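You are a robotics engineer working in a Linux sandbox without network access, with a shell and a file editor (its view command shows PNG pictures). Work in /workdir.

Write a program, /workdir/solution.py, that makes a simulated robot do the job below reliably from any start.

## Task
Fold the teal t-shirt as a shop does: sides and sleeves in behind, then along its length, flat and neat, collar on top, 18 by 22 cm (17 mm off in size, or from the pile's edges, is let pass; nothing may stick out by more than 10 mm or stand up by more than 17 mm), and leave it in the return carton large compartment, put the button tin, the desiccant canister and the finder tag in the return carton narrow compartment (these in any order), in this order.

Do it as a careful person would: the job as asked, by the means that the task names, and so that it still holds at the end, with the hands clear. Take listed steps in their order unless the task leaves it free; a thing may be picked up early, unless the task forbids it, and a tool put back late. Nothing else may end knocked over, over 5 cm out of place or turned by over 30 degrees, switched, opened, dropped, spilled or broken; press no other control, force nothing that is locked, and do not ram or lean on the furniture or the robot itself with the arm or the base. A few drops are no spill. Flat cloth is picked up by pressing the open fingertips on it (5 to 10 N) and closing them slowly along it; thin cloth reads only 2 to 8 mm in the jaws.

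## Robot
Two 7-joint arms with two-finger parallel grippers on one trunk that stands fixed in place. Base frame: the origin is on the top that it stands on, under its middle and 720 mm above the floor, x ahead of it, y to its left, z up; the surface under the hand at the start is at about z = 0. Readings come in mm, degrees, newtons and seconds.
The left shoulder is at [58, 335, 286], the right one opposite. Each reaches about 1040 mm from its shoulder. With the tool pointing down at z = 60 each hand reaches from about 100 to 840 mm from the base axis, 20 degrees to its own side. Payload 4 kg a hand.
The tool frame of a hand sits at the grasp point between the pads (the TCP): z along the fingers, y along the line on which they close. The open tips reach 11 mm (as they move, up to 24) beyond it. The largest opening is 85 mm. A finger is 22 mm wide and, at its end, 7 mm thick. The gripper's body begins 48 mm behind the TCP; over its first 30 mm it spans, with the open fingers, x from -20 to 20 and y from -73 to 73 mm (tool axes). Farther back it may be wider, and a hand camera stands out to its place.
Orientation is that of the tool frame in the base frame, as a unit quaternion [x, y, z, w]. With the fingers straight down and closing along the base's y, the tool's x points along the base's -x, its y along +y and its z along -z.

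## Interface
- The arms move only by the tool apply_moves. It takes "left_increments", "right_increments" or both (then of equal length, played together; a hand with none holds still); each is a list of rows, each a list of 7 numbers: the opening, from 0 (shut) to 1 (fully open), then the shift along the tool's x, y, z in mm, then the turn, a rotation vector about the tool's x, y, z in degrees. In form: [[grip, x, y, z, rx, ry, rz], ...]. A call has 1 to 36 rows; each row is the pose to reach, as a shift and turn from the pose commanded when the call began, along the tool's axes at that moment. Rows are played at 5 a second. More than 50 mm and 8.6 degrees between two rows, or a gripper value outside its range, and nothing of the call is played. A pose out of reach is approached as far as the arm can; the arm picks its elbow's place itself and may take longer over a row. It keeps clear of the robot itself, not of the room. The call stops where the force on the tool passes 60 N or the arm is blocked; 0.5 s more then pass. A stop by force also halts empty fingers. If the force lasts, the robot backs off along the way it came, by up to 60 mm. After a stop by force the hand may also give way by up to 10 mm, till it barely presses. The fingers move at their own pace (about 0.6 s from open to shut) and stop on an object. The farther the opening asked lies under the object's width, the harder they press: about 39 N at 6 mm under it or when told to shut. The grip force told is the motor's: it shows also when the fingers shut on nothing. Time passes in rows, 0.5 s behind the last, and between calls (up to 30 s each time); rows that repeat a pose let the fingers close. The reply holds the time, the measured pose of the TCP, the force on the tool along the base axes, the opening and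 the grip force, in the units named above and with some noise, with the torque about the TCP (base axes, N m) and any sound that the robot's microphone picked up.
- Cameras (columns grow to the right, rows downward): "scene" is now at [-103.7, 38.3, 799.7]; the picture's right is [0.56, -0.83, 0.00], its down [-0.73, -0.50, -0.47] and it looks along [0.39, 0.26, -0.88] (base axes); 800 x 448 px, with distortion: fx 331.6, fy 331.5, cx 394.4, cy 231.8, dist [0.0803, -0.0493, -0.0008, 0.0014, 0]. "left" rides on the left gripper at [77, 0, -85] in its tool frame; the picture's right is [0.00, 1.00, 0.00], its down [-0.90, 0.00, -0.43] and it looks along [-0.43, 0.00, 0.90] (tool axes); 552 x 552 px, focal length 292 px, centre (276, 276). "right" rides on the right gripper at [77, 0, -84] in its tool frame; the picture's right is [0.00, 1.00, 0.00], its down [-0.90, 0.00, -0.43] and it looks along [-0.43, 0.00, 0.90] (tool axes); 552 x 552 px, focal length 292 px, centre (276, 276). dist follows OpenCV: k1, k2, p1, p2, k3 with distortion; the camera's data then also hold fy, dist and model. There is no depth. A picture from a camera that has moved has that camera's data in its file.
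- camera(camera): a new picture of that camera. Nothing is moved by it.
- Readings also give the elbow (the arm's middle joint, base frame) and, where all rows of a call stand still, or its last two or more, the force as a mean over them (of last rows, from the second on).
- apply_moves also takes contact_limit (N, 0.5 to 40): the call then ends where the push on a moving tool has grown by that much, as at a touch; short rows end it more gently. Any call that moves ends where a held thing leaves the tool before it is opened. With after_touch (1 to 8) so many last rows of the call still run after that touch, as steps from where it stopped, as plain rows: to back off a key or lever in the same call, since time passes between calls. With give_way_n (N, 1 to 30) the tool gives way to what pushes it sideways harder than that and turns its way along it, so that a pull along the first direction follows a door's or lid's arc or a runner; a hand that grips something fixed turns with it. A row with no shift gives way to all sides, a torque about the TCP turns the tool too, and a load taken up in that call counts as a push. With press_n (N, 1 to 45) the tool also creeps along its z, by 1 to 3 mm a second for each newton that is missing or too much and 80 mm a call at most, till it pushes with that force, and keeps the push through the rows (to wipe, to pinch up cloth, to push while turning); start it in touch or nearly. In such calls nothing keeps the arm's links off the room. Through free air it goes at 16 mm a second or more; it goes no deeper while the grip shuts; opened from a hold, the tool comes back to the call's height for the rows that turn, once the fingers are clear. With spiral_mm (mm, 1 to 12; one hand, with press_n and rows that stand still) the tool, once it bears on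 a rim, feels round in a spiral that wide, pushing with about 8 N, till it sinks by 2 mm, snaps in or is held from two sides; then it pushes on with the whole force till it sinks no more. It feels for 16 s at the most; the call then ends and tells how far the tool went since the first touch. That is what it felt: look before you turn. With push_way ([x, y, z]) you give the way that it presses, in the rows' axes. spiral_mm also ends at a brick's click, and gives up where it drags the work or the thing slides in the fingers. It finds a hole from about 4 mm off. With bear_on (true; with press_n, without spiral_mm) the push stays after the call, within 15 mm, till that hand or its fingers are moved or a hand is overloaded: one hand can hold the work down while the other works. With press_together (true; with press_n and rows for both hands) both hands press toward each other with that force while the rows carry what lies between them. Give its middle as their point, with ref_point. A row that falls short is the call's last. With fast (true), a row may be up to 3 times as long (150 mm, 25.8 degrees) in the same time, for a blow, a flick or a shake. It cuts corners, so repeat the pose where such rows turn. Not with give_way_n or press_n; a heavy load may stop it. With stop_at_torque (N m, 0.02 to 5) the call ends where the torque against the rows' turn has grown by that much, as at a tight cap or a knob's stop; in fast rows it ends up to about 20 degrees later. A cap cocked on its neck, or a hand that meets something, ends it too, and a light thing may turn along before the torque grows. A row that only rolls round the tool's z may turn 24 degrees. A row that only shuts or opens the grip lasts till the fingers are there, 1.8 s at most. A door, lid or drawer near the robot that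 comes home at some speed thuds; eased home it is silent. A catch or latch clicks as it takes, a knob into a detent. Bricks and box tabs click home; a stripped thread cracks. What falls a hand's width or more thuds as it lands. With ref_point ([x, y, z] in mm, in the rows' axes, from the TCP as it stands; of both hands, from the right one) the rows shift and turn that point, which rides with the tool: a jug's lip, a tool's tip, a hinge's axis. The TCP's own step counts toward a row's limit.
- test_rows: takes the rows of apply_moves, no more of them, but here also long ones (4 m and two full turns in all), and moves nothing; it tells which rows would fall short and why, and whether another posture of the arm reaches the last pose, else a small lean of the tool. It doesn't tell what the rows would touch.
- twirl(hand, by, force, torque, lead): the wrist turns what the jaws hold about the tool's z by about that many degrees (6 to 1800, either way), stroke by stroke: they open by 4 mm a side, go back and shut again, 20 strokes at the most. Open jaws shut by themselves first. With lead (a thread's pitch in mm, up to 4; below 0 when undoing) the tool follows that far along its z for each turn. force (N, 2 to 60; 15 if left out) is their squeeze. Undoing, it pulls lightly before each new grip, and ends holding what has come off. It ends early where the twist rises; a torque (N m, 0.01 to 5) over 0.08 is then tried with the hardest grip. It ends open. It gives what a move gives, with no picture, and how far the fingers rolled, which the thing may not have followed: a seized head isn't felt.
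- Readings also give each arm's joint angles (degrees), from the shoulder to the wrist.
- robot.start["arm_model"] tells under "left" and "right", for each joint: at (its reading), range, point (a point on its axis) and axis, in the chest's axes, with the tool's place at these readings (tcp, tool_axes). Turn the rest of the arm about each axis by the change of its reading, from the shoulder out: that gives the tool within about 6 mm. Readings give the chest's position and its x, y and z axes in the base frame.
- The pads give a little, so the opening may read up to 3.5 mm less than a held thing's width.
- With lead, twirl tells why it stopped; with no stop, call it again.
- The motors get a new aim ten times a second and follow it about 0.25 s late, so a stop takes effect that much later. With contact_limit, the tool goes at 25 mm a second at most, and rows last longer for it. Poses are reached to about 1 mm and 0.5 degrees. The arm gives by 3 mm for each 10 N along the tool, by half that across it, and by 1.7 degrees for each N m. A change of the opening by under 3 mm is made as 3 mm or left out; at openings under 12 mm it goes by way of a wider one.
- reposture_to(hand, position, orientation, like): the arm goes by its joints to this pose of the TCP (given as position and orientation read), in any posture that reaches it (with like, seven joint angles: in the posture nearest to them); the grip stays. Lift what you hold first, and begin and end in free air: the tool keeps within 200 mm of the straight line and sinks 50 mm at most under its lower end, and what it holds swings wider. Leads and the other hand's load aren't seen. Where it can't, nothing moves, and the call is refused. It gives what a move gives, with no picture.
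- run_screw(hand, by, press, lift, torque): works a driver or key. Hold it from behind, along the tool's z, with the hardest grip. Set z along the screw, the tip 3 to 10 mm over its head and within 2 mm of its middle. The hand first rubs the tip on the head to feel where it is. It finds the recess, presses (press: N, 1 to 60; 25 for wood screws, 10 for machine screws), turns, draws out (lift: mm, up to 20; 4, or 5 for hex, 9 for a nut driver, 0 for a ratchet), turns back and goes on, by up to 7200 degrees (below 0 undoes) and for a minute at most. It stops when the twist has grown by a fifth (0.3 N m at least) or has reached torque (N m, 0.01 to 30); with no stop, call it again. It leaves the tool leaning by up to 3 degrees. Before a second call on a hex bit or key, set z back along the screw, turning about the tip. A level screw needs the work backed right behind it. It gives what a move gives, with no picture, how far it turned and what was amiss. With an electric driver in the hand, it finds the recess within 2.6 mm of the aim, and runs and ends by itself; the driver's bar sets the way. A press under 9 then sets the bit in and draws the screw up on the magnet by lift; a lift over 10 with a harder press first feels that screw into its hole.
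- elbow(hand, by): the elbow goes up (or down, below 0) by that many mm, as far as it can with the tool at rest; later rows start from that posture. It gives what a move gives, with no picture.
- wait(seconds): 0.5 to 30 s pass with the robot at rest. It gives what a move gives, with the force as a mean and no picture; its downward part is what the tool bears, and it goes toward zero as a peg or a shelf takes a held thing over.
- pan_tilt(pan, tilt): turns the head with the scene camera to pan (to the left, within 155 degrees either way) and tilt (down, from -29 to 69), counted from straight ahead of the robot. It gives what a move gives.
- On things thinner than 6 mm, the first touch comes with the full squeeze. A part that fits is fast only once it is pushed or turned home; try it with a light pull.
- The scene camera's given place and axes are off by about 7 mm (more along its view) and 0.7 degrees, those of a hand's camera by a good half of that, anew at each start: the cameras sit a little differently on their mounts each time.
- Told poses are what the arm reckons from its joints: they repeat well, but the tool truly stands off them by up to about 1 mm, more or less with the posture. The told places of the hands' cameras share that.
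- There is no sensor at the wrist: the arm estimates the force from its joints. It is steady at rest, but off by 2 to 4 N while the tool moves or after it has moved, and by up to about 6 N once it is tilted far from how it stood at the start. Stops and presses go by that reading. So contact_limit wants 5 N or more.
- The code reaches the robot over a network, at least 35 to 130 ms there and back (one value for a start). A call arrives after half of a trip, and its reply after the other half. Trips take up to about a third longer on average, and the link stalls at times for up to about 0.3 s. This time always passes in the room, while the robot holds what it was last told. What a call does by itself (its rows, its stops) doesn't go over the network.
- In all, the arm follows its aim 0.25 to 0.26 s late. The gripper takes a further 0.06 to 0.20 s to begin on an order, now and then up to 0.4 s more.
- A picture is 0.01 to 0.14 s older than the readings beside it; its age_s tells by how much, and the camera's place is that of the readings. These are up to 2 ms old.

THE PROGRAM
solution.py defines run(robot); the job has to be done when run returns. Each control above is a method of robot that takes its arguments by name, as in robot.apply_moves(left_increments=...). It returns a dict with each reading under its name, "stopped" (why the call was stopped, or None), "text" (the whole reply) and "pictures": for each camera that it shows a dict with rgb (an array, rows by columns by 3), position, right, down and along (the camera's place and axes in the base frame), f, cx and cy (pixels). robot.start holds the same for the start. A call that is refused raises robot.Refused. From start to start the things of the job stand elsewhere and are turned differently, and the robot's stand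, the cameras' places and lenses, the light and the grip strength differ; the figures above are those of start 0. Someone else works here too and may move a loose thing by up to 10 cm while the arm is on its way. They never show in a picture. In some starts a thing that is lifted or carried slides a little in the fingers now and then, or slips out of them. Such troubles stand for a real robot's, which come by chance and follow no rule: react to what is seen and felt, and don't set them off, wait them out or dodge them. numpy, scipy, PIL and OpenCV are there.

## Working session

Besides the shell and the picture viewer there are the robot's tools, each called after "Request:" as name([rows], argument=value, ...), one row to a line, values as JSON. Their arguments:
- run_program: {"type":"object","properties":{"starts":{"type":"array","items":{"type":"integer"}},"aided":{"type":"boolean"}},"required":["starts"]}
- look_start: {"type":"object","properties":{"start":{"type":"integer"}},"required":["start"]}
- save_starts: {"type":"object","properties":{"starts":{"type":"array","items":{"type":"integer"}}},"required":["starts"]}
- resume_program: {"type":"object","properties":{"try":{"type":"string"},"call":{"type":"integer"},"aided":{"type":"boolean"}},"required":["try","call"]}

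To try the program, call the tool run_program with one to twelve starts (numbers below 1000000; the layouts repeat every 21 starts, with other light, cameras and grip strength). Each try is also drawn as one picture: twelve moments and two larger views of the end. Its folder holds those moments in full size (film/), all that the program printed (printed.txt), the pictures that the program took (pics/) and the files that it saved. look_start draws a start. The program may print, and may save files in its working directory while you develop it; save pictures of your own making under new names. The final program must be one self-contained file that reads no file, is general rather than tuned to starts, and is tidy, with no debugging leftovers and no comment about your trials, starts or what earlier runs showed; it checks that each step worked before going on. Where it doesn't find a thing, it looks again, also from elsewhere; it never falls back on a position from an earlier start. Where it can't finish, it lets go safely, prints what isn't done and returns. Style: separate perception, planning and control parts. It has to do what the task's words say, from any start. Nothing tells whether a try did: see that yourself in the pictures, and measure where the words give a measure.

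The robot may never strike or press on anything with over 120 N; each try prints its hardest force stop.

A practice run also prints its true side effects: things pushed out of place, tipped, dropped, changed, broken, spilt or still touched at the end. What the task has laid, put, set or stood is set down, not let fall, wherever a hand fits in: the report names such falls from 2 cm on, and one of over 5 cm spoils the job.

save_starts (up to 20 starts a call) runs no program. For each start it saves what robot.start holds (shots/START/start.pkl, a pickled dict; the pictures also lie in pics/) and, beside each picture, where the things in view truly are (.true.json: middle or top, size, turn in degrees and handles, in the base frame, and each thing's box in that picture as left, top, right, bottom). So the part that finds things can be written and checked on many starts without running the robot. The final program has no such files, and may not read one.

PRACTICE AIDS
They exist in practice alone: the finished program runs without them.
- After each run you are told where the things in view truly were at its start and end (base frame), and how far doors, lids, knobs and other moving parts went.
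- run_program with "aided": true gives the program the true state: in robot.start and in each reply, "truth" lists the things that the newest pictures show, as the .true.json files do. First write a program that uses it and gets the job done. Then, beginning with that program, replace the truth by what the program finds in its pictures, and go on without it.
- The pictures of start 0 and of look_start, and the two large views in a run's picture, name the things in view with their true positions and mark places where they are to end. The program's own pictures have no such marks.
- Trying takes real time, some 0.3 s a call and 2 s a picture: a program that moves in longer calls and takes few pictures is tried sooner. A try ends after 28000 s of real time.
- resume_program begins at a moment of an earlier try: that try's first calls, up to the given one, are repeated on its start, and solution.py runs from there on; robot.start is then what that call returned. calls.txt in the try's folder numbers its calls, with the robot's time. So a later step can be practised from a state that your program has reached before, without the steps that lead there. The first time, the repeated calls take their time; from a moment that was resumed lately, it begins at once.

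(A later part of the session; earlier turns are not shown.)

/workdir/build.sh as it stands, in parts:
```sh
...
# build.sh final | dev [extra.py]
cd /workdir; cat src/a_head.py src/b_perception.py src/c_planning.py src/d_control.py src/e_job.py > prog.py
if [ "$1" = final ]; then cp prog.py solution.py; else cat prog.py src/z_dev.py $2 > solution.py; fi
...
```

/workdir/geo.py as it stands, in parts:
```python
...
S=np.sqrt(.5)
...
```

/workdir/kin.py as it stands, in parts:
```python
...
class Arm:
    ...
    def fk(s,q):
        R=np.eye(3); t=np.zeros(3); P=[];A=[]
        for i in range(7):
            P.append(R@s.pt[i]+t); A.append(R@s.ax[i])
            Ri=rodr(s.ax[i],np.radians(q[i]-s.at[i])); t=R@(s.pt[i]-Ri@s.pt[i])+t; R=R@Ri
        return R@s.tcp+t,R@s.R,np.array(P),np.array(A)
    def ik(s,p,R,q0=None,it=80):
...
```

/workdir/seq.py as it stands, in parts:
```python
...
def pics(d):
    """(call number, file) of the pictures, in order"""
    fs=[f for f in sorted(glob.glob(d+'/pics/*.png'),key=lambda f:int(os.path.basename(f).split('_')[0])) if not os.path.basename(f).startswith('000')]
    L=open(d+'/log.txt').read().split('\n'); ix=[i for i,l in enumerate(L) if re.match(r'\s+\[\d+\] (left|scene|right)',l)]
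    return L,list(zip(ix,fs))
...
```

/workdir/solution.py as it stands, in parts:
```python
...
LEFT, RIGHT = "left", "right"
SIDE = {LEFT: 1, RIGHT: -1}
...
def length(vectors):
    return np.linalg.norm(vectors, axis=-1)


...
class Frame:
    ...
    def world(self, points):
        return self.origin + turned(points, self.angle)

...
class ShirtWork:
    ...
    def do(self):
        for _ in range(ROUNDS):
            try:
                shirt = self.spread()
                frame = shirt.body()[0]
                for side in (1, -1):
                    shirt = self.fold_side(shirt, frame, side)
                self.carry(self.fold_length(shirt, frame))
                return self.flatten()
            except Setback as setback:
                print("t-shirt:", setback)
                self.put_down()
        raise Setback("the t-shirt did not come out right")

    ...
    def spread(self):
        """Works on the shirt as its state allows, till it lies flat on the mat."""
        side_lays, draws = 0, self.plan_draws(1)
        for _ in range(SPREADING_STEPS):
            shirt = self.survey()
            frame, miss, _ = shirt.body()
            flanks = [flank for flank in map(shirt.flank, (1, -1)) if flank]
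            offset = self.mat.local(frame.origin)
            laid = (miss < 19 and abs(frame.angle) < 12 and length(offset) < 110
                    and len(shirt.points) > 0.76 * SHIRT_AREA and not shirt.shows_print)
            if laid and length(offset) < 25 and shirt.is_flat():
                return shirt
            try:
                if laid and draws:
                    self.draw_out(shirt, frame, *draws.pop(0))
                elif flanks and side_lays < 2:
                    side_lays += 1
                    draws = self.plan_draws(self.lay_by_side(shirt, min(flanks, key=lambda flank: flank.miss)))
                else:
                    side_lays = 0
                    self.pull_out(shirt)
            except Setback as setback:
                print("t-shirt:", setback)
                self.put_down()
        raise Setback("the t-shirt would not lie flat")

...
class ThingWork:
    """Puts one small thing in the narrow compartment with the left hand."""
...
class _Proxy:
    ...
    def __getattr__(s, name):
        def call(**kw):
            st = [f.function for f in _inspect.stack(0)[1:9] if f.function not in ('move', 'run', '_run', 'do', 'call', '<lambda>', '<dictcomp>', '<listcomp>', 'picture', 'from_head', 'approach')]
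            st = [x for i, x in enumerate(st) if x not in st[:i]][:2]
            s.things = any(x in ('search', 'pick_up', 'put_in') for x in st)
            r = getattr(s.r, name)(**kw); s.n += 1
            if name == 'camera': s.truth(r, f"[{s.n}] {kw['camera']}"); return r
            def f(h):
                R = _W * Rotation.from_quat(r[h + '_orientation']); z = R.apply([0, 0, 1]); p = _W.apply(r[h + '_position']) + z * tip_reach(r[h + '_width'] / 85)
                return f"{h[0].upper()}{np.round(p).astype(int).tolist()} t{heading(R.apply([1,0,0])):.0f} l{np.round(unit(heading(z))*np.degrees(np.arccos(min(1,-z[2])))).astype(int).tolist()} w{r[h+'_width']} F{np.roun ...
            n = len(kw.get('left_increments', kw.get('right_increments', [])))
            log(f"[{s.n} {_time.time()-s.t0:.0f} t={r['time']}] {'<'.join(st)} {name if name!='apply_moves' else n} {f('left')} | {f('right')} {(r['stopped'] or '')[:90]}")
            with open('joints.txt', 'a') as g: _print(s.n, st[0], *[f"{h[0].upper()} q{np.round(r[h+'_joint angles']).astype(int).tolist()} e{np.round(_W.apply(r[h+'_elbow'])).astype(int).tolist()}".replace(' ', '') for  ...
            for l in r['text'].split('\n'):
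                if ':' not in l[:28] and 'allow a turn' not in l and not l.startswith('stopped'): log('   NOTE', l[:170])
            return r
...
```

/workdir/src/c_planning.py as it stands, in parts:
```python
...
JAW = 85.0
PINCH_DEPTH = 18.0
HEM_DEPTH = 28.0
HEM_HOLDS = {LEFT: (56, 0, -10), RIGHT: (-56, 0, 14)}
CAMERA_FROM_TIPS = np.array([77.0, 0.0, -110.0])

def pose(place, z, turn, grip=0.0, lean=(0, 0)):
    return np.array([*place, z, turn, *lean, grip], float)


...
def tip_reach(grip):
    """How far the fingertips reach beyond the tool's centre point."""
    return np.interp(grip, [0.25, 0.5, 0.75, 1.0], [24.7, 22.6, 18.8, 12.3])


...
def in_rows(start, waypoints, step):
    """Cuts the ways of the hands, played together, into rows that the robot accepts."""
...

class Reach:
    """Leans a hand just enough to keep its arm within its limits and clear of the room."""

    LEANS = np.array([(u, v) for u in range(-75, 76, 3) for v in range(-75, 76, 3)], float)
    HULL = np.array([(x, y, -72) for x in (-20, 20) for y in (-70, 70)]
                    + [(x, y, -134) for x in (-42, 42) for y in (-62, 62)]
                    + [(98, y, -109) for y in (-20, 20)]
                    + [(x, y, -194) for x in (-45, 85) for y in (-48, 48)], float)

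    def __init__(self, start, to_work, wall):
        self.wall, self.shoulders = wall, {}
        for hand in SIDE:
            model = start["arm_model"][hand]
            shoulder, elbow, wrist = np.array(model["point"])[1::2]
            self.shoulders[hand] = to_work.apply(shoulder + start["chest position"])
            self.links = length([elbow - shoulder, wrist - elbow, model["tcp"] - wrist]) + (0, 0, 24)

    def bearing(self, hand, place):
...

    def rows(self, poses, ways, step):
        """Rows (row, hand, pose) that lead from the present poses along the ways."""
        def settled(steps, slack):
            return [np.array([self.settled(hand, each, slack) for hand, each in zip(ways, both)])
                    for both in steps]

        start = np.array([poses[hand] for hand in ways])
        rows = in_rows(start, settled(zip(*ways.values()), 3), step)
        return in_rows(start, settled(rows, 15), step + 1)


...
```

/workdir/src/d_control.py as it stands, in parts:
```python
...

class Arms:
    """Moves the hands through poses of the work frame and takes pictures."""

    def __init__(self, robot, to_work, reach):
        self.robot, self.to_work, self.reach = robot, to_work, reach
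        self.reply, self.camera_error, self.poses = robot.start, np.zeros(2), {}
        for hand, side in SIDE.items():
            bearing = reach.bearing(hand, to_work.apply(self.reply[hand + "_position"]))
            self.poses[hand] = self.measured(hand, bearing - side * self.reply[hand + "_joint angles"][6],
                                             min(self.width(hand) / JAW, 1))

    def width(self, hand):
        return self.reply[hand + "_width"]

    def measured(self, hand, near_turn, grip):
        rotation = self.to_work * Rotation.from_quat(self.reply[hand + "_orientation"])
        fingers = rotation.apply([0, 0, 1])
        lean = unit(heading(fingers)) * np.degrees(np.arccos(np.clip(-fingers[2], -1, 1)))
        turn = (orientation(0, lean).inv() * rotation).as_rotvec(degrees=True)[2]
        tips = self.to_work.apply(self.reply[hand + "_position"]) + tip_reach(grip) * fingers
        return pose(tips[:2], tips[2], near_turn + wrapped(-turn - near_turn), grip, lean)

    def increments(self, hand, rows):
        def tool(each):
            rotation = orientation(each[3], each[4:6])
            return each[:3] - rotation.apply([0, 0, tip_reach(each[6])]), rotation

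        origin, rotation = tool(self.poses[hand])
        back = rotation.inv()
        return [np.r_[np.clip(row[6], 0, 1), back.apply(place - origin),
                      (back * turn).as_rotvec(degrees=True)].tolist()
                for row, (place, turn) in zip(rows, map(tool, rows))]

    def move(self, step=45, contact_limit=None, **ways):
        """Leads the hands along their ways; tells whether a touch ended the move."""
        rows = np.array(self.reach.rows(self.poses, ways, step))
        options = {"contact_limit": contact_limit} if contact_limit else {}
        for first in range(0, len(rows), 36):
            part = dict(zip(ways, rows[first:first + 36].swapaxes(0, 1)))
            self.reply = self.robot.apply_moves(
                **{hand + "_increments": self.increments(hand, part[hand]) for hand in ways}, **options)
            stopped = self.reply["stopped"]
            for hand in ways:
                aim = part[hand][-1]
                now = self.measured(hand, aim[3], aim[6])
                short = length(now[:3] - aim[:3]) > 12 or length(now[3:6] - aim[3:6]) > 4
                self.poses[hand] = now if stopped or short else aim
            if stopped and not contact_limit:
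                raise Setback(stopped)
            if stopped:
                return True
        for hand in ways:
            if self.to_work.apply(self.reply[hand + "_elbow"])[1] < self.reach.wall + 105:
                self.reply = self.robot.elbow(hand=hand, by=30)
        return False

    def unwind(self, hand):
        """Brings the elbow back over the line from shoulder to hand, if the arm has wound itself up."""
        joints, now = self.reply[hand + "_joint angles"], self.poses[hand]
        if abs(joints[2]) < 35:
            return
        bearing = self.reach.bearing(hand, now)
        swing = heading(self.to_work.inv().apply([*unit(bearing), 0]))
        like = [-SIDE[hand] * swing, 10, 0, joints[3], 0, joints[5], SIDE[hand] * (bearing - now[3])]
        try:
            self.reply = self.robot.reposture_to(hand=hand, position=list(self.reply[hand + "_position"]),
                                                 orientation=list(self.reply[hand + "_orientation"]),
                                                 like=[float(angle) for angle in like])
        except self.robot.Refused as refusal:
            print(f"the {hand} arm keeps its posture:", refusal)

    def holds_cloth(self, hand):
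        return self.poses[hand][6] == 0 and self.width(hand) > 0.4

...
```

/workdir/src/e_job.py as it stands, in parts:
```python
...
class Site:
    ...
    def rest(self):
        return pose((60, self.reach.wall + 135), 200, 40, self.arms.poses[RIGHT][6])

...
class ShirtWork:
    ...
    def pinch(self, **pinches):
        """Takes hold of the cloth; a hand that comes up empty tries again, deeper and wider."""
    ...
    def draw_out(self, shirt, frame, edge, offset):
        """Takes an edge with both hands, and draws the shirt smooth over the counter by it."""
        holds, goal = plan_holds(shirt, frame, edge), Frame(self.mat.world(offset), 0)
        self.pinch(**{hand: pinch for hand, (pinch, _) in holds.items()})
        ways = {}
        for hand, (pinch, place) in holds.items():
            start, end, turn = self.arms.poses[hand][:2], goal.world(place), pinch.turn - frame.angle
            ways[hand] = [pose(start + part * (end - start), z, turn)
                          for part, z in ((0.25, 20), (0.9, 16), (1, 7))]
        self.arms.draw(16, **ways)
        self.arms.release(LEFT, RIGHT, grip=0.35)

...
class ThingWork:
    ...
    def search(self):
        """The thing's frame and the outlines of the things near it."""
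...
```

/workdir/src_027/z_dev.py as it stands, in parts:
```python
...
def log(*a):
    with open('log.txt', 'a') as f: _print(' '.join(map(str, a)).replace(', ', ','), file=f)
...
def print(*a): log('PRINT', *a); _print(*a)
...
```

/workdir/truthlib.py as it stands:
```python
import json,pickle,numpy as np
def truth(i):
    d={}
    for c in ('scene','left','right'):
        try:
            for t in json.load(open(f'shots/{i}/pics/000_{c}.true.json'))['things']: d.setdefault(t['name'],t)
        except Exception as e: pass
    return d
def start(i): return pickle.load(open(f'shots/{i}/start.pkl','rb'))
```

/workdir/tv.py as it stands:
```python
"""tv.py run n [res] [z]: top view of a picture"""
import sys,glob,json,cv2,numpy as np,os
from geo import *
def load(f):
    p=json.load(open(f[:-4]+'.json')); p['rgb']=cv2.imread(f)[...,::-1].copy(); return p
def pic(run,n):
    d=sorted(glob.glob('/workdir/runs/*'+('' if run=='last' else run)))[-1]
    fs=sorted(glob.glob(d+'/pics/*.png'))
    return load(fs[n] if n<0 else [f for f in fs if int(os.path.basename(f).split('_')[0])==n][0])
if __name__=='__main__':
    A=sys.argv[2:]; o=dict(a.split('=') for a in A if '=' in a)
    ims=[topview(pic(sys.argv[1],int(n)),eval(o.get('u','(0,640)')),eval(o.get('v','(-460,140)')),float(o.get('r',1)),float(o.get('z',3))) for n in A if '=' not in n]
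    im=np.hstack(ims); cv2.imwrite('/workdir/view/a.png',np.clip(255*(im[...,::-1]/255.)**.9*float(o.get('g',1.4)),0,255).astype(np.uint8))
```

```bash
cd /workdir && sed -n 17,32p runs/031_start15/log.txt | cut -c1-200; tail -8 runs/031_start15/joints.txt; cat kin.py | head -50
```

```text
     [14] left k [[282,-299,5],[333,-293,5],[245,-209,14],[369,-191,19]] neck [317,-292,2] top 37.0 open 0.26
[15 138 t=191.8] carry<dev 12 L[424,-260,200] t1 l[0,0] w0.0 F[1,-1,-1] | R[204,-266,200] t2 l[0,0] w0.0 F[0,0,-1] 
[16 141 t=193.3] pinch<carry 4 L[386,-291,124] t1 l[-3,5] w61.6 F[2,-1,0] | R[245,-295,123] t1 l[3,6] w60.8 F[0,-1,1] 
[17 143 t=194.6] pinch<carry elbow L[386,-291,124] t1 l[-3,5] w61.6 F[2,-1,0] | R[244,-295,123] t1 l[3,6] w60.8 F[0,-1,0] 
   NOTE right hand out of reach,approached as far as the arm can: row 1
[18 150 t=196.2] pinch<carry 5 L[386,-291,5] t1 l[-3,5] w61.9 F[1,-1,2] | R[244,-295,4] t1 l[3,6] w61.3 F[0,-1,4] 
[19 160 t=197.1] pinch<carry elbow L[386,-291,5] t1 l[-3,5] w61.9 F[2,-1,2] | R[244,-294,4] t1 l[3,6] w61.3 F[0,-1,4] 
   NOTE right hand out of reach,approached as far as the arm can: row 1
[20 182 t=198.8] pinch<carry 7 L[386,-273,6] t1 l[-3,12] w8.4 F[1,0,4] | R[244,-275,6] t1 l[3,12] w8.7 F[-1,-1,2] stopped in row 6 (right hand): the arm was blocked (upper arm on something outside); t
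   NOTE the right upper arm leant on something,up to 26 N
Traceback (most recent call last):
  File "solution.py",line 1165,in run
    try: (globals().get('dev') or _run)(robot)
         ~~~~~~~~~~~~~~~~~~~~~~~~~~~~~~^^^^^^^
  File "solution.py",line 1185,in dev
    w.carry(w.fold_length(strip,Frame((305,46),0.8))); w.flatten()
11 look Lq[26,-4,-11,103,-2,72,8]e[270,225,705] Rq[7,-1,-27,124,-1,56,51]e[-202,-275,707]
13 look Lq[-11,15,29,77,-17,89,85]e[374,132,691] Rq[7,-1,-27,124,-1,56,51]e[-202,-275,707]
15 carry Lq[66,40,70,89,-38,78,-39]e[184,-68,604] Rq[27,19,-26,102,9,62,-9]e[-65,-324,684]
16 pinch Lq[64,51,63,85,-44,79,-42]e[179,-124,548] Rq[21,29,-24,105,8,46,-1]e[-8,-365,654]
17 pinch Lq[64,51,63,85,-44,78,-42]e[179,-124,548] Rq[29,28,-13,105,0,45,6]e[-7,-335,659]
18 pinch Lq[62,61,57,90,-53,67,-36]e[179,-166,487] Rq[30,41,-11,111,2,26,6]e[73,-351,604]
19 pinch Lq[62,61,57,90,-53,67,-36]e[178,-165,487] Rq[30,41,-11,111,2,26,6]e[73,-351,604]
20 pinch Lq[61,62,58,86,-48,74,-40]e[181,-173,476] Rq[23,42,-18,110,-1,28,11]e[67,-384,600]
import numpy as np
from scipy.spatial.transform import Rotation as Rot
def rodr(a,t):
    K=np.array([[0,-a[2],a[1]],[a[2],0,-a[0]],[-a[1],a[0],0]]); return np.eye(3)+np.sin(t)*K+(1-np.cos(t))*K@K
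class Arm:
    def __init__(s,start,h):
        m=start['arm_model'][h]; c=np.array(start['chest position'])
        s.at=np.array(m['at']); s.rng=np.array(m['range']); s.pt=np.array(m['point'])+c
        s.ax=np.array(m['axis']); s.ax/=np.linalg.norm(s.ax,axis=1)[:,None]; s.tcp=np.array(m['tcp'])+c; s.R=np.array(m['tool_axes']).T
    def fk(s,q):
        R=np.eye(3); t=np.zeros(3); P=[];A=[]
        for i in range(7):
            P.append(R@s.pt[i]+t); A.append(R@s.ax[i])
            Ri=rodr(s.ax[i],np.radians(q[i]-s.at[i])); t=R@(s.pt[i]-Ri@s.pt[i])+t; R=R@Ri
        return R@s.tcp+t,R@s.R,np.array(P),np.array(A)
    def ik(s,p,R,q0=None,it=80):
        q=np.array(s.at if q0 is None else q0,float); R=R.as_matrix()
        for _ in range(it):
            pp,RR,P,A=s.fk(q)
            e=np.r_[p-pp,300*Rot.from_matrix(R@RR.T).as_rotvec()]
            if np.linalg.norm(e)<.5: break
            J=np.vstack([np.cross(A,pp-P).T,300*A.T]); e=e*min(1,60/np.linalg.norm(e))
            W=np.ones(7)
            for _ in range(3):
                dq=np.degrees(W*(J.T@np.linalg.solve((J*W)@J.T+100*np.eye(6),e)))
                bad=((q+dq<s.rng[:,0])|(q+dq>s.rng[:,1]))&(W>0.01)
                if not bad.any(): break
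                W[bad]=0.001
            q=np.clip(q+dq,*s.rng.T)
        pp,RR,P,A=s.fk(q)
        return q,np.linalg.norm(np.r_[p-pp,300*Rot.from_matrix(R@RR.T).as_rotvec()]),P
```

```bash
cd /workdir && sed -n 88,94p runs/031_start15/calls.txt | cut -c1-400; python - <<'E'
import truthlib as T, numpy as np
s=T.start(15); m=s['arm_model']['right']
for k,v in m.items(): print(k, np.round(v,2).tolist() if not isinstance(v,str) else v)
E
cat runs/028_start7/joints.txt | awk '{print $1,$2,$4}' | sed -n 1,48p | paste - - 
```

```text
88 191.8 s apply_moves
89 193.3 s apply_moves
90 194.6 s elbow
91 196.2 s apply_moves
92 197.1 s elbow
93 198.8 s apply_moves
at [50.27, 25.06, 0.68, 75.4, -0.25, 79.46, 130.43]
range [[-175.0, 175.0], [-126.0, 126.0], [-175.0, 175.0], [2.0, 145.0], [-175.0, 175.0], [-117.0, 117.0], [-175.0, 175.0]]
point [[60.0, -330.0, -128.3], [64.1, -333.4, 0.0], [126.0, -269.0, 190.6], [178.1, -196.3, 381.2], [306.1, -36.1, 343.3], [373.5, 43.3, 324.1], [373.6, 43.6, 156.6]]
axis [[0.0, 0.0, 1.0], [-0.77, 0.64, 0.0], [-0.27, -0.33, -0.91], [-0.76, 0.65, -0.0], [-0.64, -0.75, 0.18], [-0.76, 0.65, -0.0], [-0.0, -0.0, 1.0]]
1 aim_head Rq[48,26,-1,82,0,72,131]e[-8,-270,665]	3 look Rq[48,0,13,126,0,54,51]e[-188,-281,707]
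5 look Rq[48,0,13,126,0,54,51]e[-187,-281,707]	7 look Rq[48,0,13,126,0,54,51]e[-187,-281,707]
8 unwind Rq[48,0,13,126,0,54,51]e[-187,-281,707]	10 look Rq[49,0,12,126,0,54,49]e[-188,-281,707]
12 pull_out Rq[49,0,12,126,0,54,49]e[-188,-281,707]	13 pinch Rq[82,35,0,95,-5,72,-11]e[4,-137,632]
14 pinch Rq[82,47,0,100,-6,56,-9]e[59,-96,573]	15 pinch Rq[82,47,0,100,-6,56,-9]e[57,-97,575]
16 draw Rq[72,27,17,32,-11,84,-76]e[-17,-194,660]	17 draw Rq[58,11,24,131,-7,40,-43]e[-112,-263,699]
18 pull_out Rq[59,11,24,130,-7,40,-43]e[-111,-262,699]	20 pinch Rq[59,11,24,130,-7,40,-43]e[-111,-262,699]
21 pinch Rq[59,11,24,130,-7,40,-43]e[-111,-262,699]	22 pinch Rq[59,11,24,130,-7,40,-43]e[-111,-262,699]
23 draw Rq[60,-5,20,99,8,85,-55]e[-222,-290,705]	24 draw Rq[79,28,5,138,-12,17,-77]e[-26,-172,659]
25 release Rq[84,11,10,132,-5,40,-83]e[-124,-230,699]	26 look Rq[55,-1,18,124,0,57,48]e[-195,-282,707]
28 pinch Rq[49,45,16,72,-5,67,70]e[105,-258,584]	29 pinch Rq[49,54,15,77,-7,52,71]e[149,-258,533]
30 pinch Rq[50,52,15,82,-7,50,70]e[140,-252,545]	31 draw Rq[55,27,12,29,6,100,93]e[-4,-248,662]
33 draw Rq[46,49,6,62,-5,70,95]e[126,-276,562]	34 draw Rq[45,71,5,32,-5,74,94]e[208,-281,420]
35 release Rq[46,62,7,35,-7,76,94]e[183,-277,480]	36 look Rq[56,-1,19,125,0,56,48]e[-196,-282,707]
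37 unwind Rq[56,-1,19,124,0,56,48]e[-195,-283,707]	39 pinch Rq[56,20,27,118,-13,44,4]e[-44,-254,679]
40 pinch Rq[45,36,15,125,-24,22,14]e[57,-280,626]	41 pinch Rq[49,36,16,124,-24,23,11]e[57,-263,626]
42 draw Rq[60,38,28,125,-16,20,3]e[61,-213,617]	43 release Rq[70,26,41,121,-8,37,0]e[-20,-202,663]
44 look Rq[66,-2,29,125,1,56,48]e[-197,-284,707]	46 pinch Rq[89,19,13,134,32,50,33]e[-90,-184,684]
47 pinch Rq[93,43,20,139,41,23,17]e[6,-66,594]	48 pinch Rq[91,42,18,136,41,25,19]e[12,-76,595]
49 pinch Rq[90,33,16,138,39,33,22]e[-23,-115,637]	50 pinch Rq[92,43,19,139,43,23,15]e[9,-67,592]
51 pinch Rq[89,42,17,135,42,27,19]e[19,-84,596]	52 draw Rq[23,32,-16,137,27,22,73]e[16,-365,641]
53 draw Rq[23,32,-16,137,27,22,73]e[16,-365,641]	54 release Rq[12,17,-28,131,13,44,86]e[-93,-345,689]
55 release Rq[12,17,-28,131,13,44,86]e[-93,-345,689]	56 look Rq[13,0,-24,123,0,57,48]e[-196,-279,707]
58 pinch Rq[14,29,-46,130,-38,28,109]e[-21,-385,655]	59 release Rq[14,29,-46,130,-39,28,109]e[-21,-385,655]Traceback (most recent call last):
  File "<stdin>", line 3, in <module>
    return _wrapfunc(a, 'round', decimals=decimals, out=out)
    return _wrapit(obj, method, *args, **kwds)
    result = getattr(arr, method)(*args, **kwds)
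numpy._core._exceptions._UFuncOutputCastingError: Cannot cast ufunc 'multiply' output from dtype('float64') to dtype('bool') with casting rule 'same_kind'
```

```bash
cd /workdir && cat > t9.py <<'E'
import re,glob,numpy as np,truthlib as T,sys,pickle
from kin import *
from scipy.spatial.transform import Slerp
arm=Arm(T.start(15),'right'); W45=Rot.from_euler('z',-45,degrees=True)
D=[]
for d in glob.glob('runs/028_*'):
    rows={}
    for l in open(d+'/log.txt'):
        m=re.match(r'\[(\d+) \S+ t=\S+\] (\S+) (\S+)',l)
        if m: rows[int(m[1])]=(m[2],m[3],'stopped' in l)
    J=[(int(l.split()[0]),np.array(eval(re.search(r'Rq(\[.*?\])',l)[1]),float)) for l in open(d+'/joints.txt')]
    for (a,qa),(b,qb) in zip(J,J[1:]):
        n,k,st=rows[b]
        if k.isdigit() and not st and n.split('<')[0] in('look','pinch','release') or (k.isdigit() and n=='draw<draw_out' and not st):
            if abs(qa-qb).max()>8: D.append((d,b,n,int(k),qa,qb))
def sim(qa,qb,n,W,lam=0):
    pa,Ra,_,_=arm.fk(qa); pb,Rb,_,_=arm.fk(qb); sl=Slerp([0,1],Rot.from_matrix([Ra,Rb])); q=qa.copy()
    for s in np.linspace(0,1,25)[1:]:
        p=pa+(pb-pa)*s; R=sl(s).as_matrix()
        for _ in range(2):
            pp,RR,P,A=arm.fk(q); e=np.r_[p-pp,300*Rot.from_matrix(R@RR.T).as_rotvec()]
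            Jm=np.vstack([np.cross(A,pp-P).T,300*A.T]); q+=np.degrees(W*(Jm.T@np.linalg.solve((Jm*W)@Jm.T+100*np.eye(6),e)))
    return q
if __name__=='__main__':
    print(len(D)); rng=np.random.default_rng(0); S=[D[i] for i in rng.choice(len(D),150,replace=False)]
    E=[]
    for d,b,n,k,qa,qb in S:
        q=sim(qa,qb,k,np.ones(7)); E.append((q[0]-qb[0],q[2]-qb[2],qa[2],qb[2],qb[1],k))
    E=np.array(E); print('abs err q1',np.percentile(abs(E[:,0]),[50,75,90,97]),'q3 change',np.percentile(abs(E[:,3]-E[:,2]),[50,75,90,97]))
    for e,s in sorted(zip(E.tolist(),S),key=lambda x:-abs(x[0][0]))[:14]: print(np.round(e),s[0][-8:],s[1],s[2],s[4],s[5])
    print(np.corrcoef(E[:,1],E[:,3])[0,1])
E
python t9.py
```

```text
571
abs err q1 [0.62144894 1.37994039 2.61256923 4.60051691] q3 change [ 6. 11. 18. 21.]
[ -7. -11. -29. -10.  35.  13.] _start18 77 pinch<fold_length [  8.  -1. -29. 124.   0.  56.  48.] [ 82.  35. -10.  92.  24.  45. -61.]
[ 5.  5. 12. 22. -2. 12.] _start15 36 look<survey [ 45.  64.  12.  33. -12.  68.  96.] [ 58.  -2.  22. 126.   1.  56.  48.]
[-5. -7. 12.  6. 27.  9.] _start20 14 pinch<pull_out [ 49.  -1.  12. 127.   0.  54.  48.] [ 91.  27.   6. 106.  -6.  50. -31.]
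[ 5.  5. 12. 22. -2. 12.] 8_start5 36 look<survey [ 46.  65.  12.  32. -12.  68.  95.] [ 61.  -2.  22. 126.   1.  56.  46.]
[ 5.  4.  4. 23. -3.  9.] _start19 96 look<survey [89. 32.  4. 98. -2. 49. 50.] [ 60.  -3.  23. 126.   1.  56.  46.]
[  4.   6.   6. -22.  29.  10.] _start20 55 pinch<draw_out [ 42.  -2.   6. 125.   0.  56.  48.] [ 68.  29. -22. 105.  14.  49.  40.]
[ 4.  4. 19. 30. -2.  9.] 8_start4 95 look<survey [ 59.  25.  19. 114. -14.  37. 104.] [ 68.  -2.  30. 125.   2.  57.  47.]
[ 4.  4. 16. 20. -3. 13.] _start19 27 look<survey [ 86.  13.  16. 129.  -6.  38. -82.] [ 58.  -3.  20. 126.   1.  56.  46.]
[ 3.  3. 18. 23. -2. 13.] _start15 26 look<survey [ 86.  12.  18. 131.  -6.  38. -80.] [ 58.  -2.  23. 126.   1.  56.  49.]
[  3.   3. -13.   5.  -2.   9.] _start14 95 look<survey [ 78.  33. -13.  98.   9.  50.  40.] [ 42.  -2.   5. 125.   0.  56.  47.]
[ 3.  3.  1. 16.  0. 12.] _start18 3 look<calibrate [ 47.  38.   1.  56.  -1.  86. 134.] [ 49.   0.  16. 126.   0.  54.  52.]
[ 3.  3. 41. 29. -2. 14.] 8_start7 44 look<survey [ 70.  26.  41. 121.  -8.  37.   0.] [ 66.  -2.  29. 125.   1.  56.  48.]
[ 3.  3. 12. 34. -2.  9.] 8_start1 59 look<survey [95. 33. 12. 98. -8. 50. 56.] [ 72.  -2.  34. 125.   2.  57.  46.]
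[ 3.  3.  1. 12. -1. 12.] _start15 3 look<calibrate [ 50.  25.   1.  75.   0.  80. 130.] [ 51.  -1.  12. 127.   0.  54.  46.]
0.12954169535552149
```

```bash
cd /workdir && sed -n 46,58p runs/028_start7/log.txt | cut -c1-190; grep -n "def pics" -A12 seq.py
```

```text
[41 717 t=107.6] pinch<draw_out 4 L[420,-329,2] t19 l[0,0] w3.2 F[3,-1,5] | R[163,-322,2] t-21 l[0,0] w2.9 F[0,-1,5] 
[42 737 t=109.6] draw<draw_out 6 L[431,-370,6] t20 l[0,-12] w2.9 F[2,-1,0] | R[162,-376,7] t-19 l[0,-12] w2.9 F[-1,0,0] 
[43 751 t=111.2] release<draw_out 5 L[431,-371,102] t20 l[0,-12] w29.5 F[2,2,0] | R[162,-375,102] t-19 l[0,-12] w29.5 F[0,0,1] 
[44 756 t=115.2] look<survey 14 L[269,-99,459] t-89 l[0,-10] w0.0 F[2,0,-1] | R[65,-310,200] t41 l[0,0] w29.5 F[0,0,-1] 
     [45] left k [[148,8,2],[435,2,6],[534,-332,6],[59,-316,6]] neck [286,-414,2] top 24.0 open 0.97
BODY [292.   6.] -1.1 miss 5.9 worst 15 area 145 span 492
[46 762 t=118.6] pinch<draw_out 10 L[141,-9,122] t-91 l[0,9] w37.4 F[2,1,0] | R[43,-302,126] t90 l[0,-33] w38.9 F[-1,-1,0] 
[47 768 t=120.3] pinch<draw_out 5 L[142,-9,4] t-91 l[0,9] w37.4 F[0,-1,4] | R[43,-302,7] t89 l[0,-33] w38.9 F[-1,-1,4] 
[48 782 t=121.7] pinch<draw_out 4 L[160,-10,4] t-91 l[0,9] w2.9 F[1,-1,0] | R[61,-302,7] t90 l[1,-33] w0.0 F[-2,0,5] 
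[49 796 t=123.3] pinch<draw_out 2 L[159,-10,4] t-91 l[0,9] w2.9 F[1,0,0] | R[46,-302,51] t90 l[1,-33] w50.8 F[0,-1,-1] 
[50 813 t=124.6] pinch<draw_out 3 L[159,-10,4] t-91 l[0,9] w2.9 F[1,0,0] | R[45,-302,7] t90 l[1,-33] w50.8 F[0,-1,4] 
[51 835 t=126.0] pinch<draw_out 4 L[159,-10,4] t-91 l[0,9] w2.9 F[1,0,0] | R[70,-302,7] t90 l[1,-33] w1.4 F[0,-2,3] 
[52 887 t=129.4] draw<draw_out 9 L[119,-6,8] t-90 l[-12,12] w2.5 F[2,2,-1] | R[34,-324,7] t91 l[-9,0] w1.4 F[0,0,1] 
6:def pics(d):
7-    """(call number, file) of the pictures, in order"""
8-    fs=[f for f in sorted(glob.glob(d+'/pics/*.png'),key=lambda f:int(os.path.basename(f).split('_')[0])) if not os.path.basename(f).startswith('000')]
9-    L=open(d+'/log.txt').read().split('\n'); ix=[i for i,l in enumerate(L) if re.match(r'\s+\[\d+\] (left|scene|right)',l)]
10-    return L,list(zip(ix,fs))
11-if __name__=='__main__':
12-  for d in sorted(glob.glob(f'runs/{sys.argv[1]}_*'),key=lambda d:int(d.split('start')[-1])):
13-    s=d.split('start')[-1]
14-    if 'only' in o and s not in o['only'].split(','): continue
15-    L,P=pics(d); T=[]
16-    for i,f in P:
17-        pv=' '.join(l for l in L[max(i-4,0):i] if l.startswith('['))
18-        pv=pv[pv.rfind('look<'):]
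```

```bash
cd /workdir && cat > mock3.py <<'E'
"""replays a run's pictures through a program, with the right arm's joints simulated"""
import sys,glob,importlib.util,inspect,os,numpy as np,truthlib as T,collections
from mock import Mock,load,R
from kin import Arm
from seq import pics
W45=R.from_euler('z',-45,degrees=True)
class M3(Mock):
    def __init__(s,i,files,bias):
        super().__init__(i,files); s.arm=Arm(s.start,'right'); s.q=np.array(s.start['right_joint angles'],float); s.bias=bias; s.rec=[]; s.w=3.3
    def camera(s,camera):
        if not s.pics: raise SystemExit
        if s.bias is not None and abs(s.q[1])<6 and abs(s.q[0]-s.bias)>10: s.q[2]+=s.bias-s.q[0]; s.q[0]=s.bias
        return {'pictures':{camera:load(s.pics.pop(0))}}
    def elbow(s,**k): return s.r
    def reposture_to(s,**k): return s.r
    def apply_moves(s,**k):
        rows=k.get('right_increments'); r0=s.r; r=super().apply_moves(**k)
        if rows:
            p0=np.array(r0['right_position']); Q=R.from_quat(r0['right_orientation']); prev=np.zeros(7); E=[]
            for x in np.array(rows):
                for f in (.33,.67,1):
                    y=prev+(x-prev)*f; s.q,err,P=s.arm.ik(p0+Q.apply(y[1:4]),Q*R.from_rotvec(y[4:],degrees=True),s.q,3); E.append([*W45.apply(P[3]),*s.q,err])
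                prev=x
            st=[f.function for f in inspect.stack(0) if f.function in('pull_out','lay_by_side','draw_out','fold_side','fold_length','carry','look','put_down')]
            s.rec.append((st[0] if st else '?',np.array(E)))
        return r
def replay(prog,d,bias):
    sp=importlib.util.spec_from_file_location('S',prog); S=importlib.util.module_from_spec(sp); sp.loader.exec_module(S)
    S.log=S._print=lambda *a,**k:None
    m=M3(int(d.split('start')[-1])%21,[f for _,f in pics(d)[1]],bias); S.ThingWork.do=lambda s:None
    try: (getattr(S,'dev',None) or S.run)(m)
    except SystemExit: pass
    return m.rec
def job(a):
    d,b=a; return b,d,replay(d+'/solution.py',d,b)
if __name__=='__main__':
    from multiprocessing import Pool
    out=collections.defaultdict(list)
    for b,d,rec in Pool(4).map(job,[(d,b) for b in (None,60,72,84) for d in glob.glob('runs/028_*')]):
        for n,E in rec: out[b,n].append((E[:,1].min(),np.hypot(E[:,0],E[:,1]).min(),E[:,-1].max(),d[-2:]))
    for k in sorted(out,key=lambda k:(k[1],k[0] or 0)):
        v=out[k]; print(k,'elbow v',[(round(x[0]),x[3]) for x in sorted(v)[:3]],'mast',round(min(x[1] for x in v)),'err',round(max(x[2] for x in v)))
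E
nproc; time python mock3.py 2>&1 | tail -40
```

```text
2
(None, 'carry') elbow v [(-357, '14'), (-345, '14'), (-333, '19')] mast 10 err 0
(60, 'carry') elbow v [(-285, '19'), (-284, '20'), (-284, '14')] mast 146 err 0
(72, 'carry') elbow v [(-289, '19'), (-288, '20'), (-288, '15')] mast 124 err 0
(84, 'carry') elbow v [(-295, '19'), (-293, '15'), (-293, '14')] mast 29 err 0
(None, 'draw_out') elbow v [(-507, 't5'), (-507, 't5'), (-504, 't5')] mast 39 err 354
(60, 'draw_out') elbow v [(-507, 't5'), (-507, 't5'), (-504, 't5')] mast 1 err 378
(72, 'draw_out') elbow v [(-604, 't5'), (-604, 't5'), (-603, 't5')] mast 1 err 456
(84, 'draw_out') elbow v [(-624, '19'), (-624, '19'), (-617, 't6')] mast 1 err 532
(None, 'fold_length') elbow v [(-371, '14'), (-371, '14'), (-352, '19')] mast 39 err 0
(60, 'fold_length') elbow v [(-314, '15'), (-314, '15'), (-313, '19')] mast 35 err 0
(72, 'fold_length') elbow v [(-316, 't1'), (-293, '15'), (-293, '15')] mast 23 err 0
(84, 'fold_length') elbow v [(-302, '20'), (-299, '19'), (-297, '15')] mast 28 err 0
(None, 'fold_side') elbow v [(-351, '14'), (-315, '19'), (-313, '14')] mast 37 err 0
(60, 'fold_side') elbow v [(-335, '19'), (-335, '15'), (-332, '20')] mast 102 err 0
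(72, 'fold_side') elbow v [(-312, '20'), (-308, '15'), (-307, '19')] mast 80 err 0
(84, 'fold_side') elbow v [(-302, '19'), (-301, '19'), (-300, '15')] mast 34 err 0
(None, 'lay_by_side') elbow v [(-592, 't7'), (-592, 't7'), (-578, 't7')] mast 8 err 346
(60, 'lay_by_side') elbow v [(-592, 't7'), (-592, 't7'), (-581, 't7')] mast 8 err 335
(72, 'lay_by_side') elbow v [(-592, 't7'), (-591, 't7'), (-580, 't7')] mast 8 err 340
(84, 'lay_by_side') elbow v [(-592, 't7'), (-591, 't7'), (-580, 't7')] mast 8 err 341
(None, 'look') elbow v [(-493, 't5'), (-386, '14'), (-366, '19')] mast 11 err 0
(60, 'look') elbow v [(-493, 't5'), (-352, 't5'), (-343, 't7')] mast 9 err 0
(72, 'look') elbow v [(-606, 't5'), (-602, 't5'), (-592, 't5')] mast 9 err 327
(84, 'look') elbow v [(-617, 't6'), (-614, '19'), (-607, 't6')] mast 9 err 310
(None, 'pull_out') elbow v [(-294, 't7'), (-293, 't7'), (-284, '19')] mast 57 err 0
(60, 'pull_out') elbow v [(-294, 't7'), (-293, 't7'), (-284, 't6')] mast 57 err 0
(72, 'pull_out') elbow v [(-316, 't7'), (-315, 't7'), (-289, '19')] mast 48 err 0
(84, 'pull_out') elbow v [(-339, 't7'), (-338, 't7'), (-302, '19')] mast 15 err 0
(None, 'put_down') elbow v [(-588, 't7'), (-578, 't7'), (-311, 't6')] mast 191 err 327
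(60, 'put_down') elbow v [(-592, 't7'), (-577, 't7'), (-297, 't3')] mast 253 err 326
(72, 'put_down') elbow v [(-592, 't7'), (-587, 't7'), (-311, 't3')] mast 239 err 320
(84, 'put_down') elbow v [(-590, 't7'), (-572, 't7'), (-347, 't6')] mast 167 err 323
real	2m13.683s
user	4m15.171s
sys	0m4.197s
```

```bash
cd /workdir && cat > t10.py <<'E'
from mock3 import *
from multiprocessing import Pool
np.set_printoptions(linewidth=200,suppress=True)
for b,d,rec in Pool(2).map(job,[(f'runs/028_start{s}',b) for s,b in ((5,None),(7,None),(19,84),(5,72))]):
    print(b,d)
    for i,(n,E) in enumerate(rec):
        if E[:,-1].max()>8 or E[:,1].min()<-375:
            print(i,n,[x[0] for x in rec[max(i-5,0):i]]); print(np.round(rec[i-1][1][-1]).astype(int)); print(np.round(E[::max(len(E)//7,1)]).astype(int)); break
E
python t10.py
```

```text
None runs/028_start5
51 draw_out ['draw_out', 'draw_out', 'draw_out', 'draw_out', 'look']
[-185 -196  699  141   10  115  126  -11   58   65    0]
[[-185 -196  699  141   10  115  126  -11   58   65    0]
 [-182 -216  702  140    7  112  127   -8   57   65    0]
 [-177 -286  706  140   -2  103  127    2   53   58    0]
 [-163 -339  701  147  -10  105  127   11   52   54    0]
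 [-147 -371  693  152  -15  108  127   17   51   55    0]
 [-130 -397  684  156  -19  109  127   21   50   57    0]
 [-113 -418  674  159  -23  111  127   26   50   60    0]
 [ -97 -438  663  161  -27  112  127   30   49   63    0]]
None runs/028_start7
30 draw_out ['draw_out', 'look', 'draw_out', 'draw_out', 'draw_out']
[ 14 -76 594  90  43  18 136  41  25  20   0]
[[  16  -91  603   88   41   18  137   41   24   22    0]
 [  20 -142  624   79   36   14  138   41   21   29    0]
 [  21 -199  641   66   32    8  139   38   20   39    0]
 [  18 -257  650   52   30   -1  139   34   20   51    0]
 [  10 -315  653   35   29  -11  137   28   21   64    0]
 [   2 -355  651   24   30  -18  136   24   23   73    0]
 [  -1 -365  650   21   30  -19  137   24   22   75    0]
 [  -5 -376  650   18   30  -19  138   24   21   77    0]
 [   0 -377  647   19   31  -18  138   25   21   77    0]]
84 runs/028_start19
17 lay_by_side ['look', 'lay_by_side', 'lay_by_side', 'lay_by_side', 'lay_by_side']
[  -3 -231  659   61   27   49   36  -32   94  103    0]
[[ -12 -229  664   62   25   49   38  -31   94  103    0]
 [-152 -257  704   80    5   51   59  -12   96  100    0]
 [-264 -351  693   87  -15   34   70    6  107   83    0]
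 [-257 -346  695   88  -14   37   77    4  108   85    0]
 [-141 -247  703   82    7   49   77   -5   98  100    0]
 [ -21 -201  664   71   25   48   75  -19   87  109    0]
 [  86 -195  592   63   43   43   66  -28   81  110    0]
 [ 184 -222  470   54   63   39   43  -35   79  106    0]]
72 runs/028_start5
39 draw_out ['draw_out', 'draw_out', 'draw_out', 'draw_out', 'look']
[-203 -345  701  117  -10   71  126   12   58   32    0]
[[-203 -345  701  117  -10   71  126   12   58   32    0]
 [-158 -342  700  151  -11  105  122   13   56   37    0]
 [ -84 -403  672  170  -24  115  113   26   58   30    0]
 [   1 -484  597  175  -43  104  103   46   70   20    0]
 [  49 -543  506  175  -59   92   92   63   81   17   64]
 [  70 -570  435  175  -70   83   83   77   89   20  150]
 [  76 -578  407  175  -74   80   75   85   89   30  212]
 [  42 -530  527  175  -56  119   67   54   60   44  337]]
```

```bash
cd /workdir && python - <<'E'
p='src/c_planning.py'; s=open(p).read()
a=s.index('class Reach:')
s=s[:a]+'''def tool_frame(each):
    """Place and rotation of the tool's centre point in a pose."""
    rotation = orientation(each[3], each[4:6])
    return each[:3] - rotation.apply([0, 0, tip_reach(each[6])]), rotation


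class Linkage:
    """An arm's joints in the work frame. The robot turns them by as little as each step needs."""

    def __init__(self, start, to_work, hand):
        model, chest = start["arm_model"][hand], np.array(start["chest position"])
        self.readings, self.limits = np.array(model["at"]), np.transpose(model["range"])
        self.points = to_work.apply(np.vstack([model["point"], model["tcp"]]) + chest)
        self.axes = to_work.apply(model["axis"] / length(model["axis"])[:, None])
        self.tool_axes = to_work.apply(model["tool_axes"]).T

    def at(self, joints):
        """The points on the joints with the tool's last, the tool's axes and the Jacobian."""
        turns = Rotation.from_rotvec(self.axes * (joints - self.readings)[:, None], degrees=True)
        points, axes, total = [self.points[0]], [], np.eye(3)
        for turn, axis, link in zip(turns.as_matrix(), self.axes, np.diff(self.points, axis=0)):
            total = total @ turn
            axes.append(total @ axis)
            points.append(points[-1] + total @ link)
        levers = np.cross(axes, points[-1] - np.array(points[:-1]))
        return points, total @ self.tool_axes, np.hstack([levers, 300 * np.array(axes)]).T

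    def toward(self, joints, place, axes):
        points, now, jacobian = self.at(joints)
        miss = np.r_[place - points[-1], 300 * Rotation.from_matrix(axes @ now.T).as_rotvec()]
        step = jacobian.T @ np.linalg.solve(jacobian @ jacobian.T + 100 * np.eye(6), miss)
        return np.clip(joints + np.degrees(step), *self.limits)

    def swung(self, joints, angle):
        """The joints with the elbow swung round by about that angle, and the tool where it is."""
        points, axes, _ = self.at(joints)
        for _ in range(int(abs(angle) / 3)):
            free = np.linalg.svd(self.at(joints)[2])[2][-1]
            joints = self.toward(joints + 3 * np.sign(angle * free[2]) * free / abs(free).max(), points[-1], axes)
        return joints

    def least_v(self, joints, rows):
        """How far toward the wall the elbow will come while the hand follows the rows."""
        least = self.at(joints)[0][3][1]
        for place, rotation in map(tool_frame, rows):
            for _ in range(2):
                joints = self.toward(joints, place, rotation.as_matrix())
            least = min(least, self.at(joints)[0][3][1])
        return least


'''+s[a:]
s=s.replace('''        self.wall, self.shoulders = wall, {}
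        for hand in SIDE:
            model = start["arm_model"][hand]
            shoulder, elbow, wrist = np.array(model["point"])[1::2]
            self.shoulders[hand] = to_work.apply(shoulder + start["chest position"])
            self.links = length([elbow - shoulder, wrist - elbow, model["tcp"] - wrist]) + (0, 0, 24)
''','''        self.wall = wall
        self.linkages = {hand: Linkage(start, to_work, hand) for hand in SIDE}
        self.shoulders = {hand: linkage.points[1] for hand, linkage in self.linkages.items()}
        self.links = length(np.diff(self.linkages[LEFT].points[1::2], axis=0)) + (0, 0, tip_reach(0))
''')
s=s.replace('''    def rows(self, poses, ways, step):''','''    def posture_for(self, hand, joints, rows):
        """Other joints for the same pose if, from these, the rows would lead the elbow to the wall."""
        linkage, limit = self.linkages[hand], self.wall + ELBOW_ROOM
        best = linkage.least_v(joints, rows), None
        for angle in (15, -15, 30, -30, 50, -50, 80, -80):
            if best[0] > limit:
                break
            swung = linkage.swung(joints, angle)
            best = max(best, (linkage.least_v(swung, rows) - 5, swung), key=lambda option: option[0])
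        return best[1]

    def rows(self, poses, ways, step):''')
s=s.replace("HEM_DEPTH = 28.0\n","HEM_DEPTH = 28.0\nELBOW_ROOM = 110.0\n")
open(p,'w').write(s)
p='src/d_control.py'; s=open(p).read()
s=s.replace('''        def tool(each):
            rotation = orientation(each[3], each[4:6])
            return each[:3] - rotation.apply([0, 0, tip_reach(each[6])]), rotation

        origin, rotation = tool(self.poses[hand])''','''        origin, rotation = tool_frame(self.poses[hand])''').replace("map(tool, rows)","map(tool_frame, rows)")
s=s.replace('''            part = dict(zip(ways, rows[first:first + 36].swapaxes(0, 1)))
''','''            part = dict(zip(ways, rows[first:first + 36].swapaxes(0, 1)))
            for hand in ways:
                self.reposture(hand, self.reach.posture_for(hand, self.joints(hand), part[hand]))
''')
s=s.replace('''        for hand in ways:
            if self.to_work.apply(self.reply[hand + "_elbow"])[1] < self.reach.wall + 105:
                self.reply = self.robot.elbow(hand=hand, by=30)
''','')
a=s.index('    def unwind'); b=s.index('    def holds_cloth')
s=s[:a]+'''    def reposture(self, hand, joints):
        """Swings the elbow to these joint angles, if any, with the hand staying where it is."""
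        if joints is None:
            return
        place, rotation = tool_frame(self.poses[hand])
        to_base = self.to_work.inv()
        try:
            self.reply = self.robot.reposture_to(
                hand=hand, position=to_base.apply(place).tolist(),
                orientation=(to_base * rotation).as_quat().tolist(), like=joints.tolist())
        except self.robot.Refused as refusal:
            print(f"the {hand} arm keeps its posture:", refusal)

    def unwind(self, hand):
        """Brings the elbow back to its usual side, if the arm has wound itself up."""
        joints, (usual, play) = self.joints(hand), UPPER_ARM_ROLL[hand]
        if abs(joints[2] - usual) > play:
            self.reposture(hand, self.reach.linkages[hand].swung(joints, usual - joints[2]))

'''+s[b:]
s=s.replace('''    def measured(self''','''    def joints(self, hand):
        return np.array(self.reply[hand + "_joint angles"])

    def measured(self''').replace('''bearing - side * self.reply[hand + "_joint angles"][6],
                                             min(self.width(hand) / JAW, 1))''','''bearing - side * self.joints(hand)[6],
                                             min(self.width(hand) / JAW, 1))''')
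s=s.replace("class Arms:","UPPER_ARM_ROLL = {LEFT: (0, 35), RIGHT: (22, 13)}  # the third joint at rest, and its play\n\n\nclass Arms:")
open(p,'w').write(s)
p='src/e_job.py'; s=open(p).read()
s=s.replace("pose((60, self.reach.wall + 135), 200, 40, self.arms.poses[RIGHT][6])","pose((140, self.reach.wall + 135), 310, 0, self.arms.poses[RIGHT][6])")
s=s.replace('''            start, end, turn = self.arms.poses[hand][:2], goal.world(place), pinch.turn - frame.angle
            ways[hand] = [pose(start + part * (end - start), z, turn)
''','''            now, end, turn = self.arms.poses[hand], goal.world(place), pinch.turn - frame.angle
            ways[hand] = [pose(now[:2] + part * (end - now[:2]), z, turn, lean=now[4:6])
''')
open(p,'w').write(s)
import truthlib as T, numpy as np
m=T.start(15)['arm_model']
ARM={h:{k:np.round(m[h][k],4).tolist() for k in ('at','range','point','axis','tcp','tool_axes')} for h in m if h in('left','right')}
s=open('xr.py').read(); a=s.index('ARM = '); open('xr.py','w').write(s[:a]+'ARM = '+repr(ARM)+'\n')
d=open('x2.py').read(); open('x2.py','w').write(open('xr.py').read()+d[d.index('def dev'):])
E
./build.sh dev x2.py; python - <<'E'
import solution as S, truthlib as T, numpy as np, time
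np.set_printoptions(suppress=True,precision=1,linewidth=150)
st=T.start(15); tw=S.Rotation.from_euler('z',-45,degrees=True); r=S.Reach(st,tw,-452); print(r.links,r.shoulders)
L=r.linkages['right']; q=np.array([30,41,-11,111,2,26,6.]); P,A,J=L.at(q); print(P[3],P[-1]); t=time.time()
for a in (15,30,-30,80):
    w=L.swung(q,a); P2=L.at(w)[0]; print(a,w,P2[3],P2[-1], 'mid dev',L.at((q+w)/2)[0][-1]-P[-1])
rows=[S.pose((244,-294+i*4),3,1,.7-i*.1,(3,5+2.5*i)) for i in range(7)]
print(L.least_v(q,rows), r.posture_for('right',q,rows), time.time()-t)
rows=[S.pose((140,-317),310,0)]*8; w=q
for x in S.in_rows(np.array([S.pose((244,-294),3,1,0,(3,5))]),[np.array([rows[0]])],30):
    p,R=S.tool_frame(x[0]); w=L.toward(L.toward(w,p,R.as_matrix()),p,R.as_matrix())
print(w,L.swung(w,22-w[2]),L.at(L.swung(w,22-w[2]))[0][3])
E
```

```text
1251 solution.py
[420.8 314.4 334.2] {'left': array([279.7, 194.7, 285.6]), 'right': array([-190.4, -281.1,  285.6])}
[  73.5 -352.3  604. ] [ 245.  -296.4   23.5]
15 [ 37.   40.2  -0.9 111.3 -13.   26.6  19.8] [  77.3 -319.   607. ] [ 245.  -296.4   23.5] mid dev [-1.6  0.1 -0.8]
30 [ 44.9  40.3  10.4 111.6 -27.9  29.   33.5] [  82.2 -281.9  605.8] [ 245.  -296.4   23.5] mid dev [-6.9 -0.2 -3.7]
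-30 [ 16.6  45.2 -31.2 110.4  31.9  29.9 -21.3] [  66.8 -422.   584.6] [ 245.  -296.4   23.5] mid dev [-7.   2.3 -3.6]
80 [ 74.   53.2  57.3 112.7 -67.3  54.9  67.1] [ 110.8 -118.1  533.2] [ 245.  -296.4   23.5] mid dev [-73.4 -11.7 -34. ]
-439.60652684816444 [ 56.3  42.4  27.3 112.1 -45.5  35.4  49.4] 0.04466676712036133
[ 27.6   3.8 -10.8  97.6   0.7  78.7   6.5] [55.7  3.1 19.2 98.4 -1.  78.7  8.7] [-165.8 -276.9  705.7]
```

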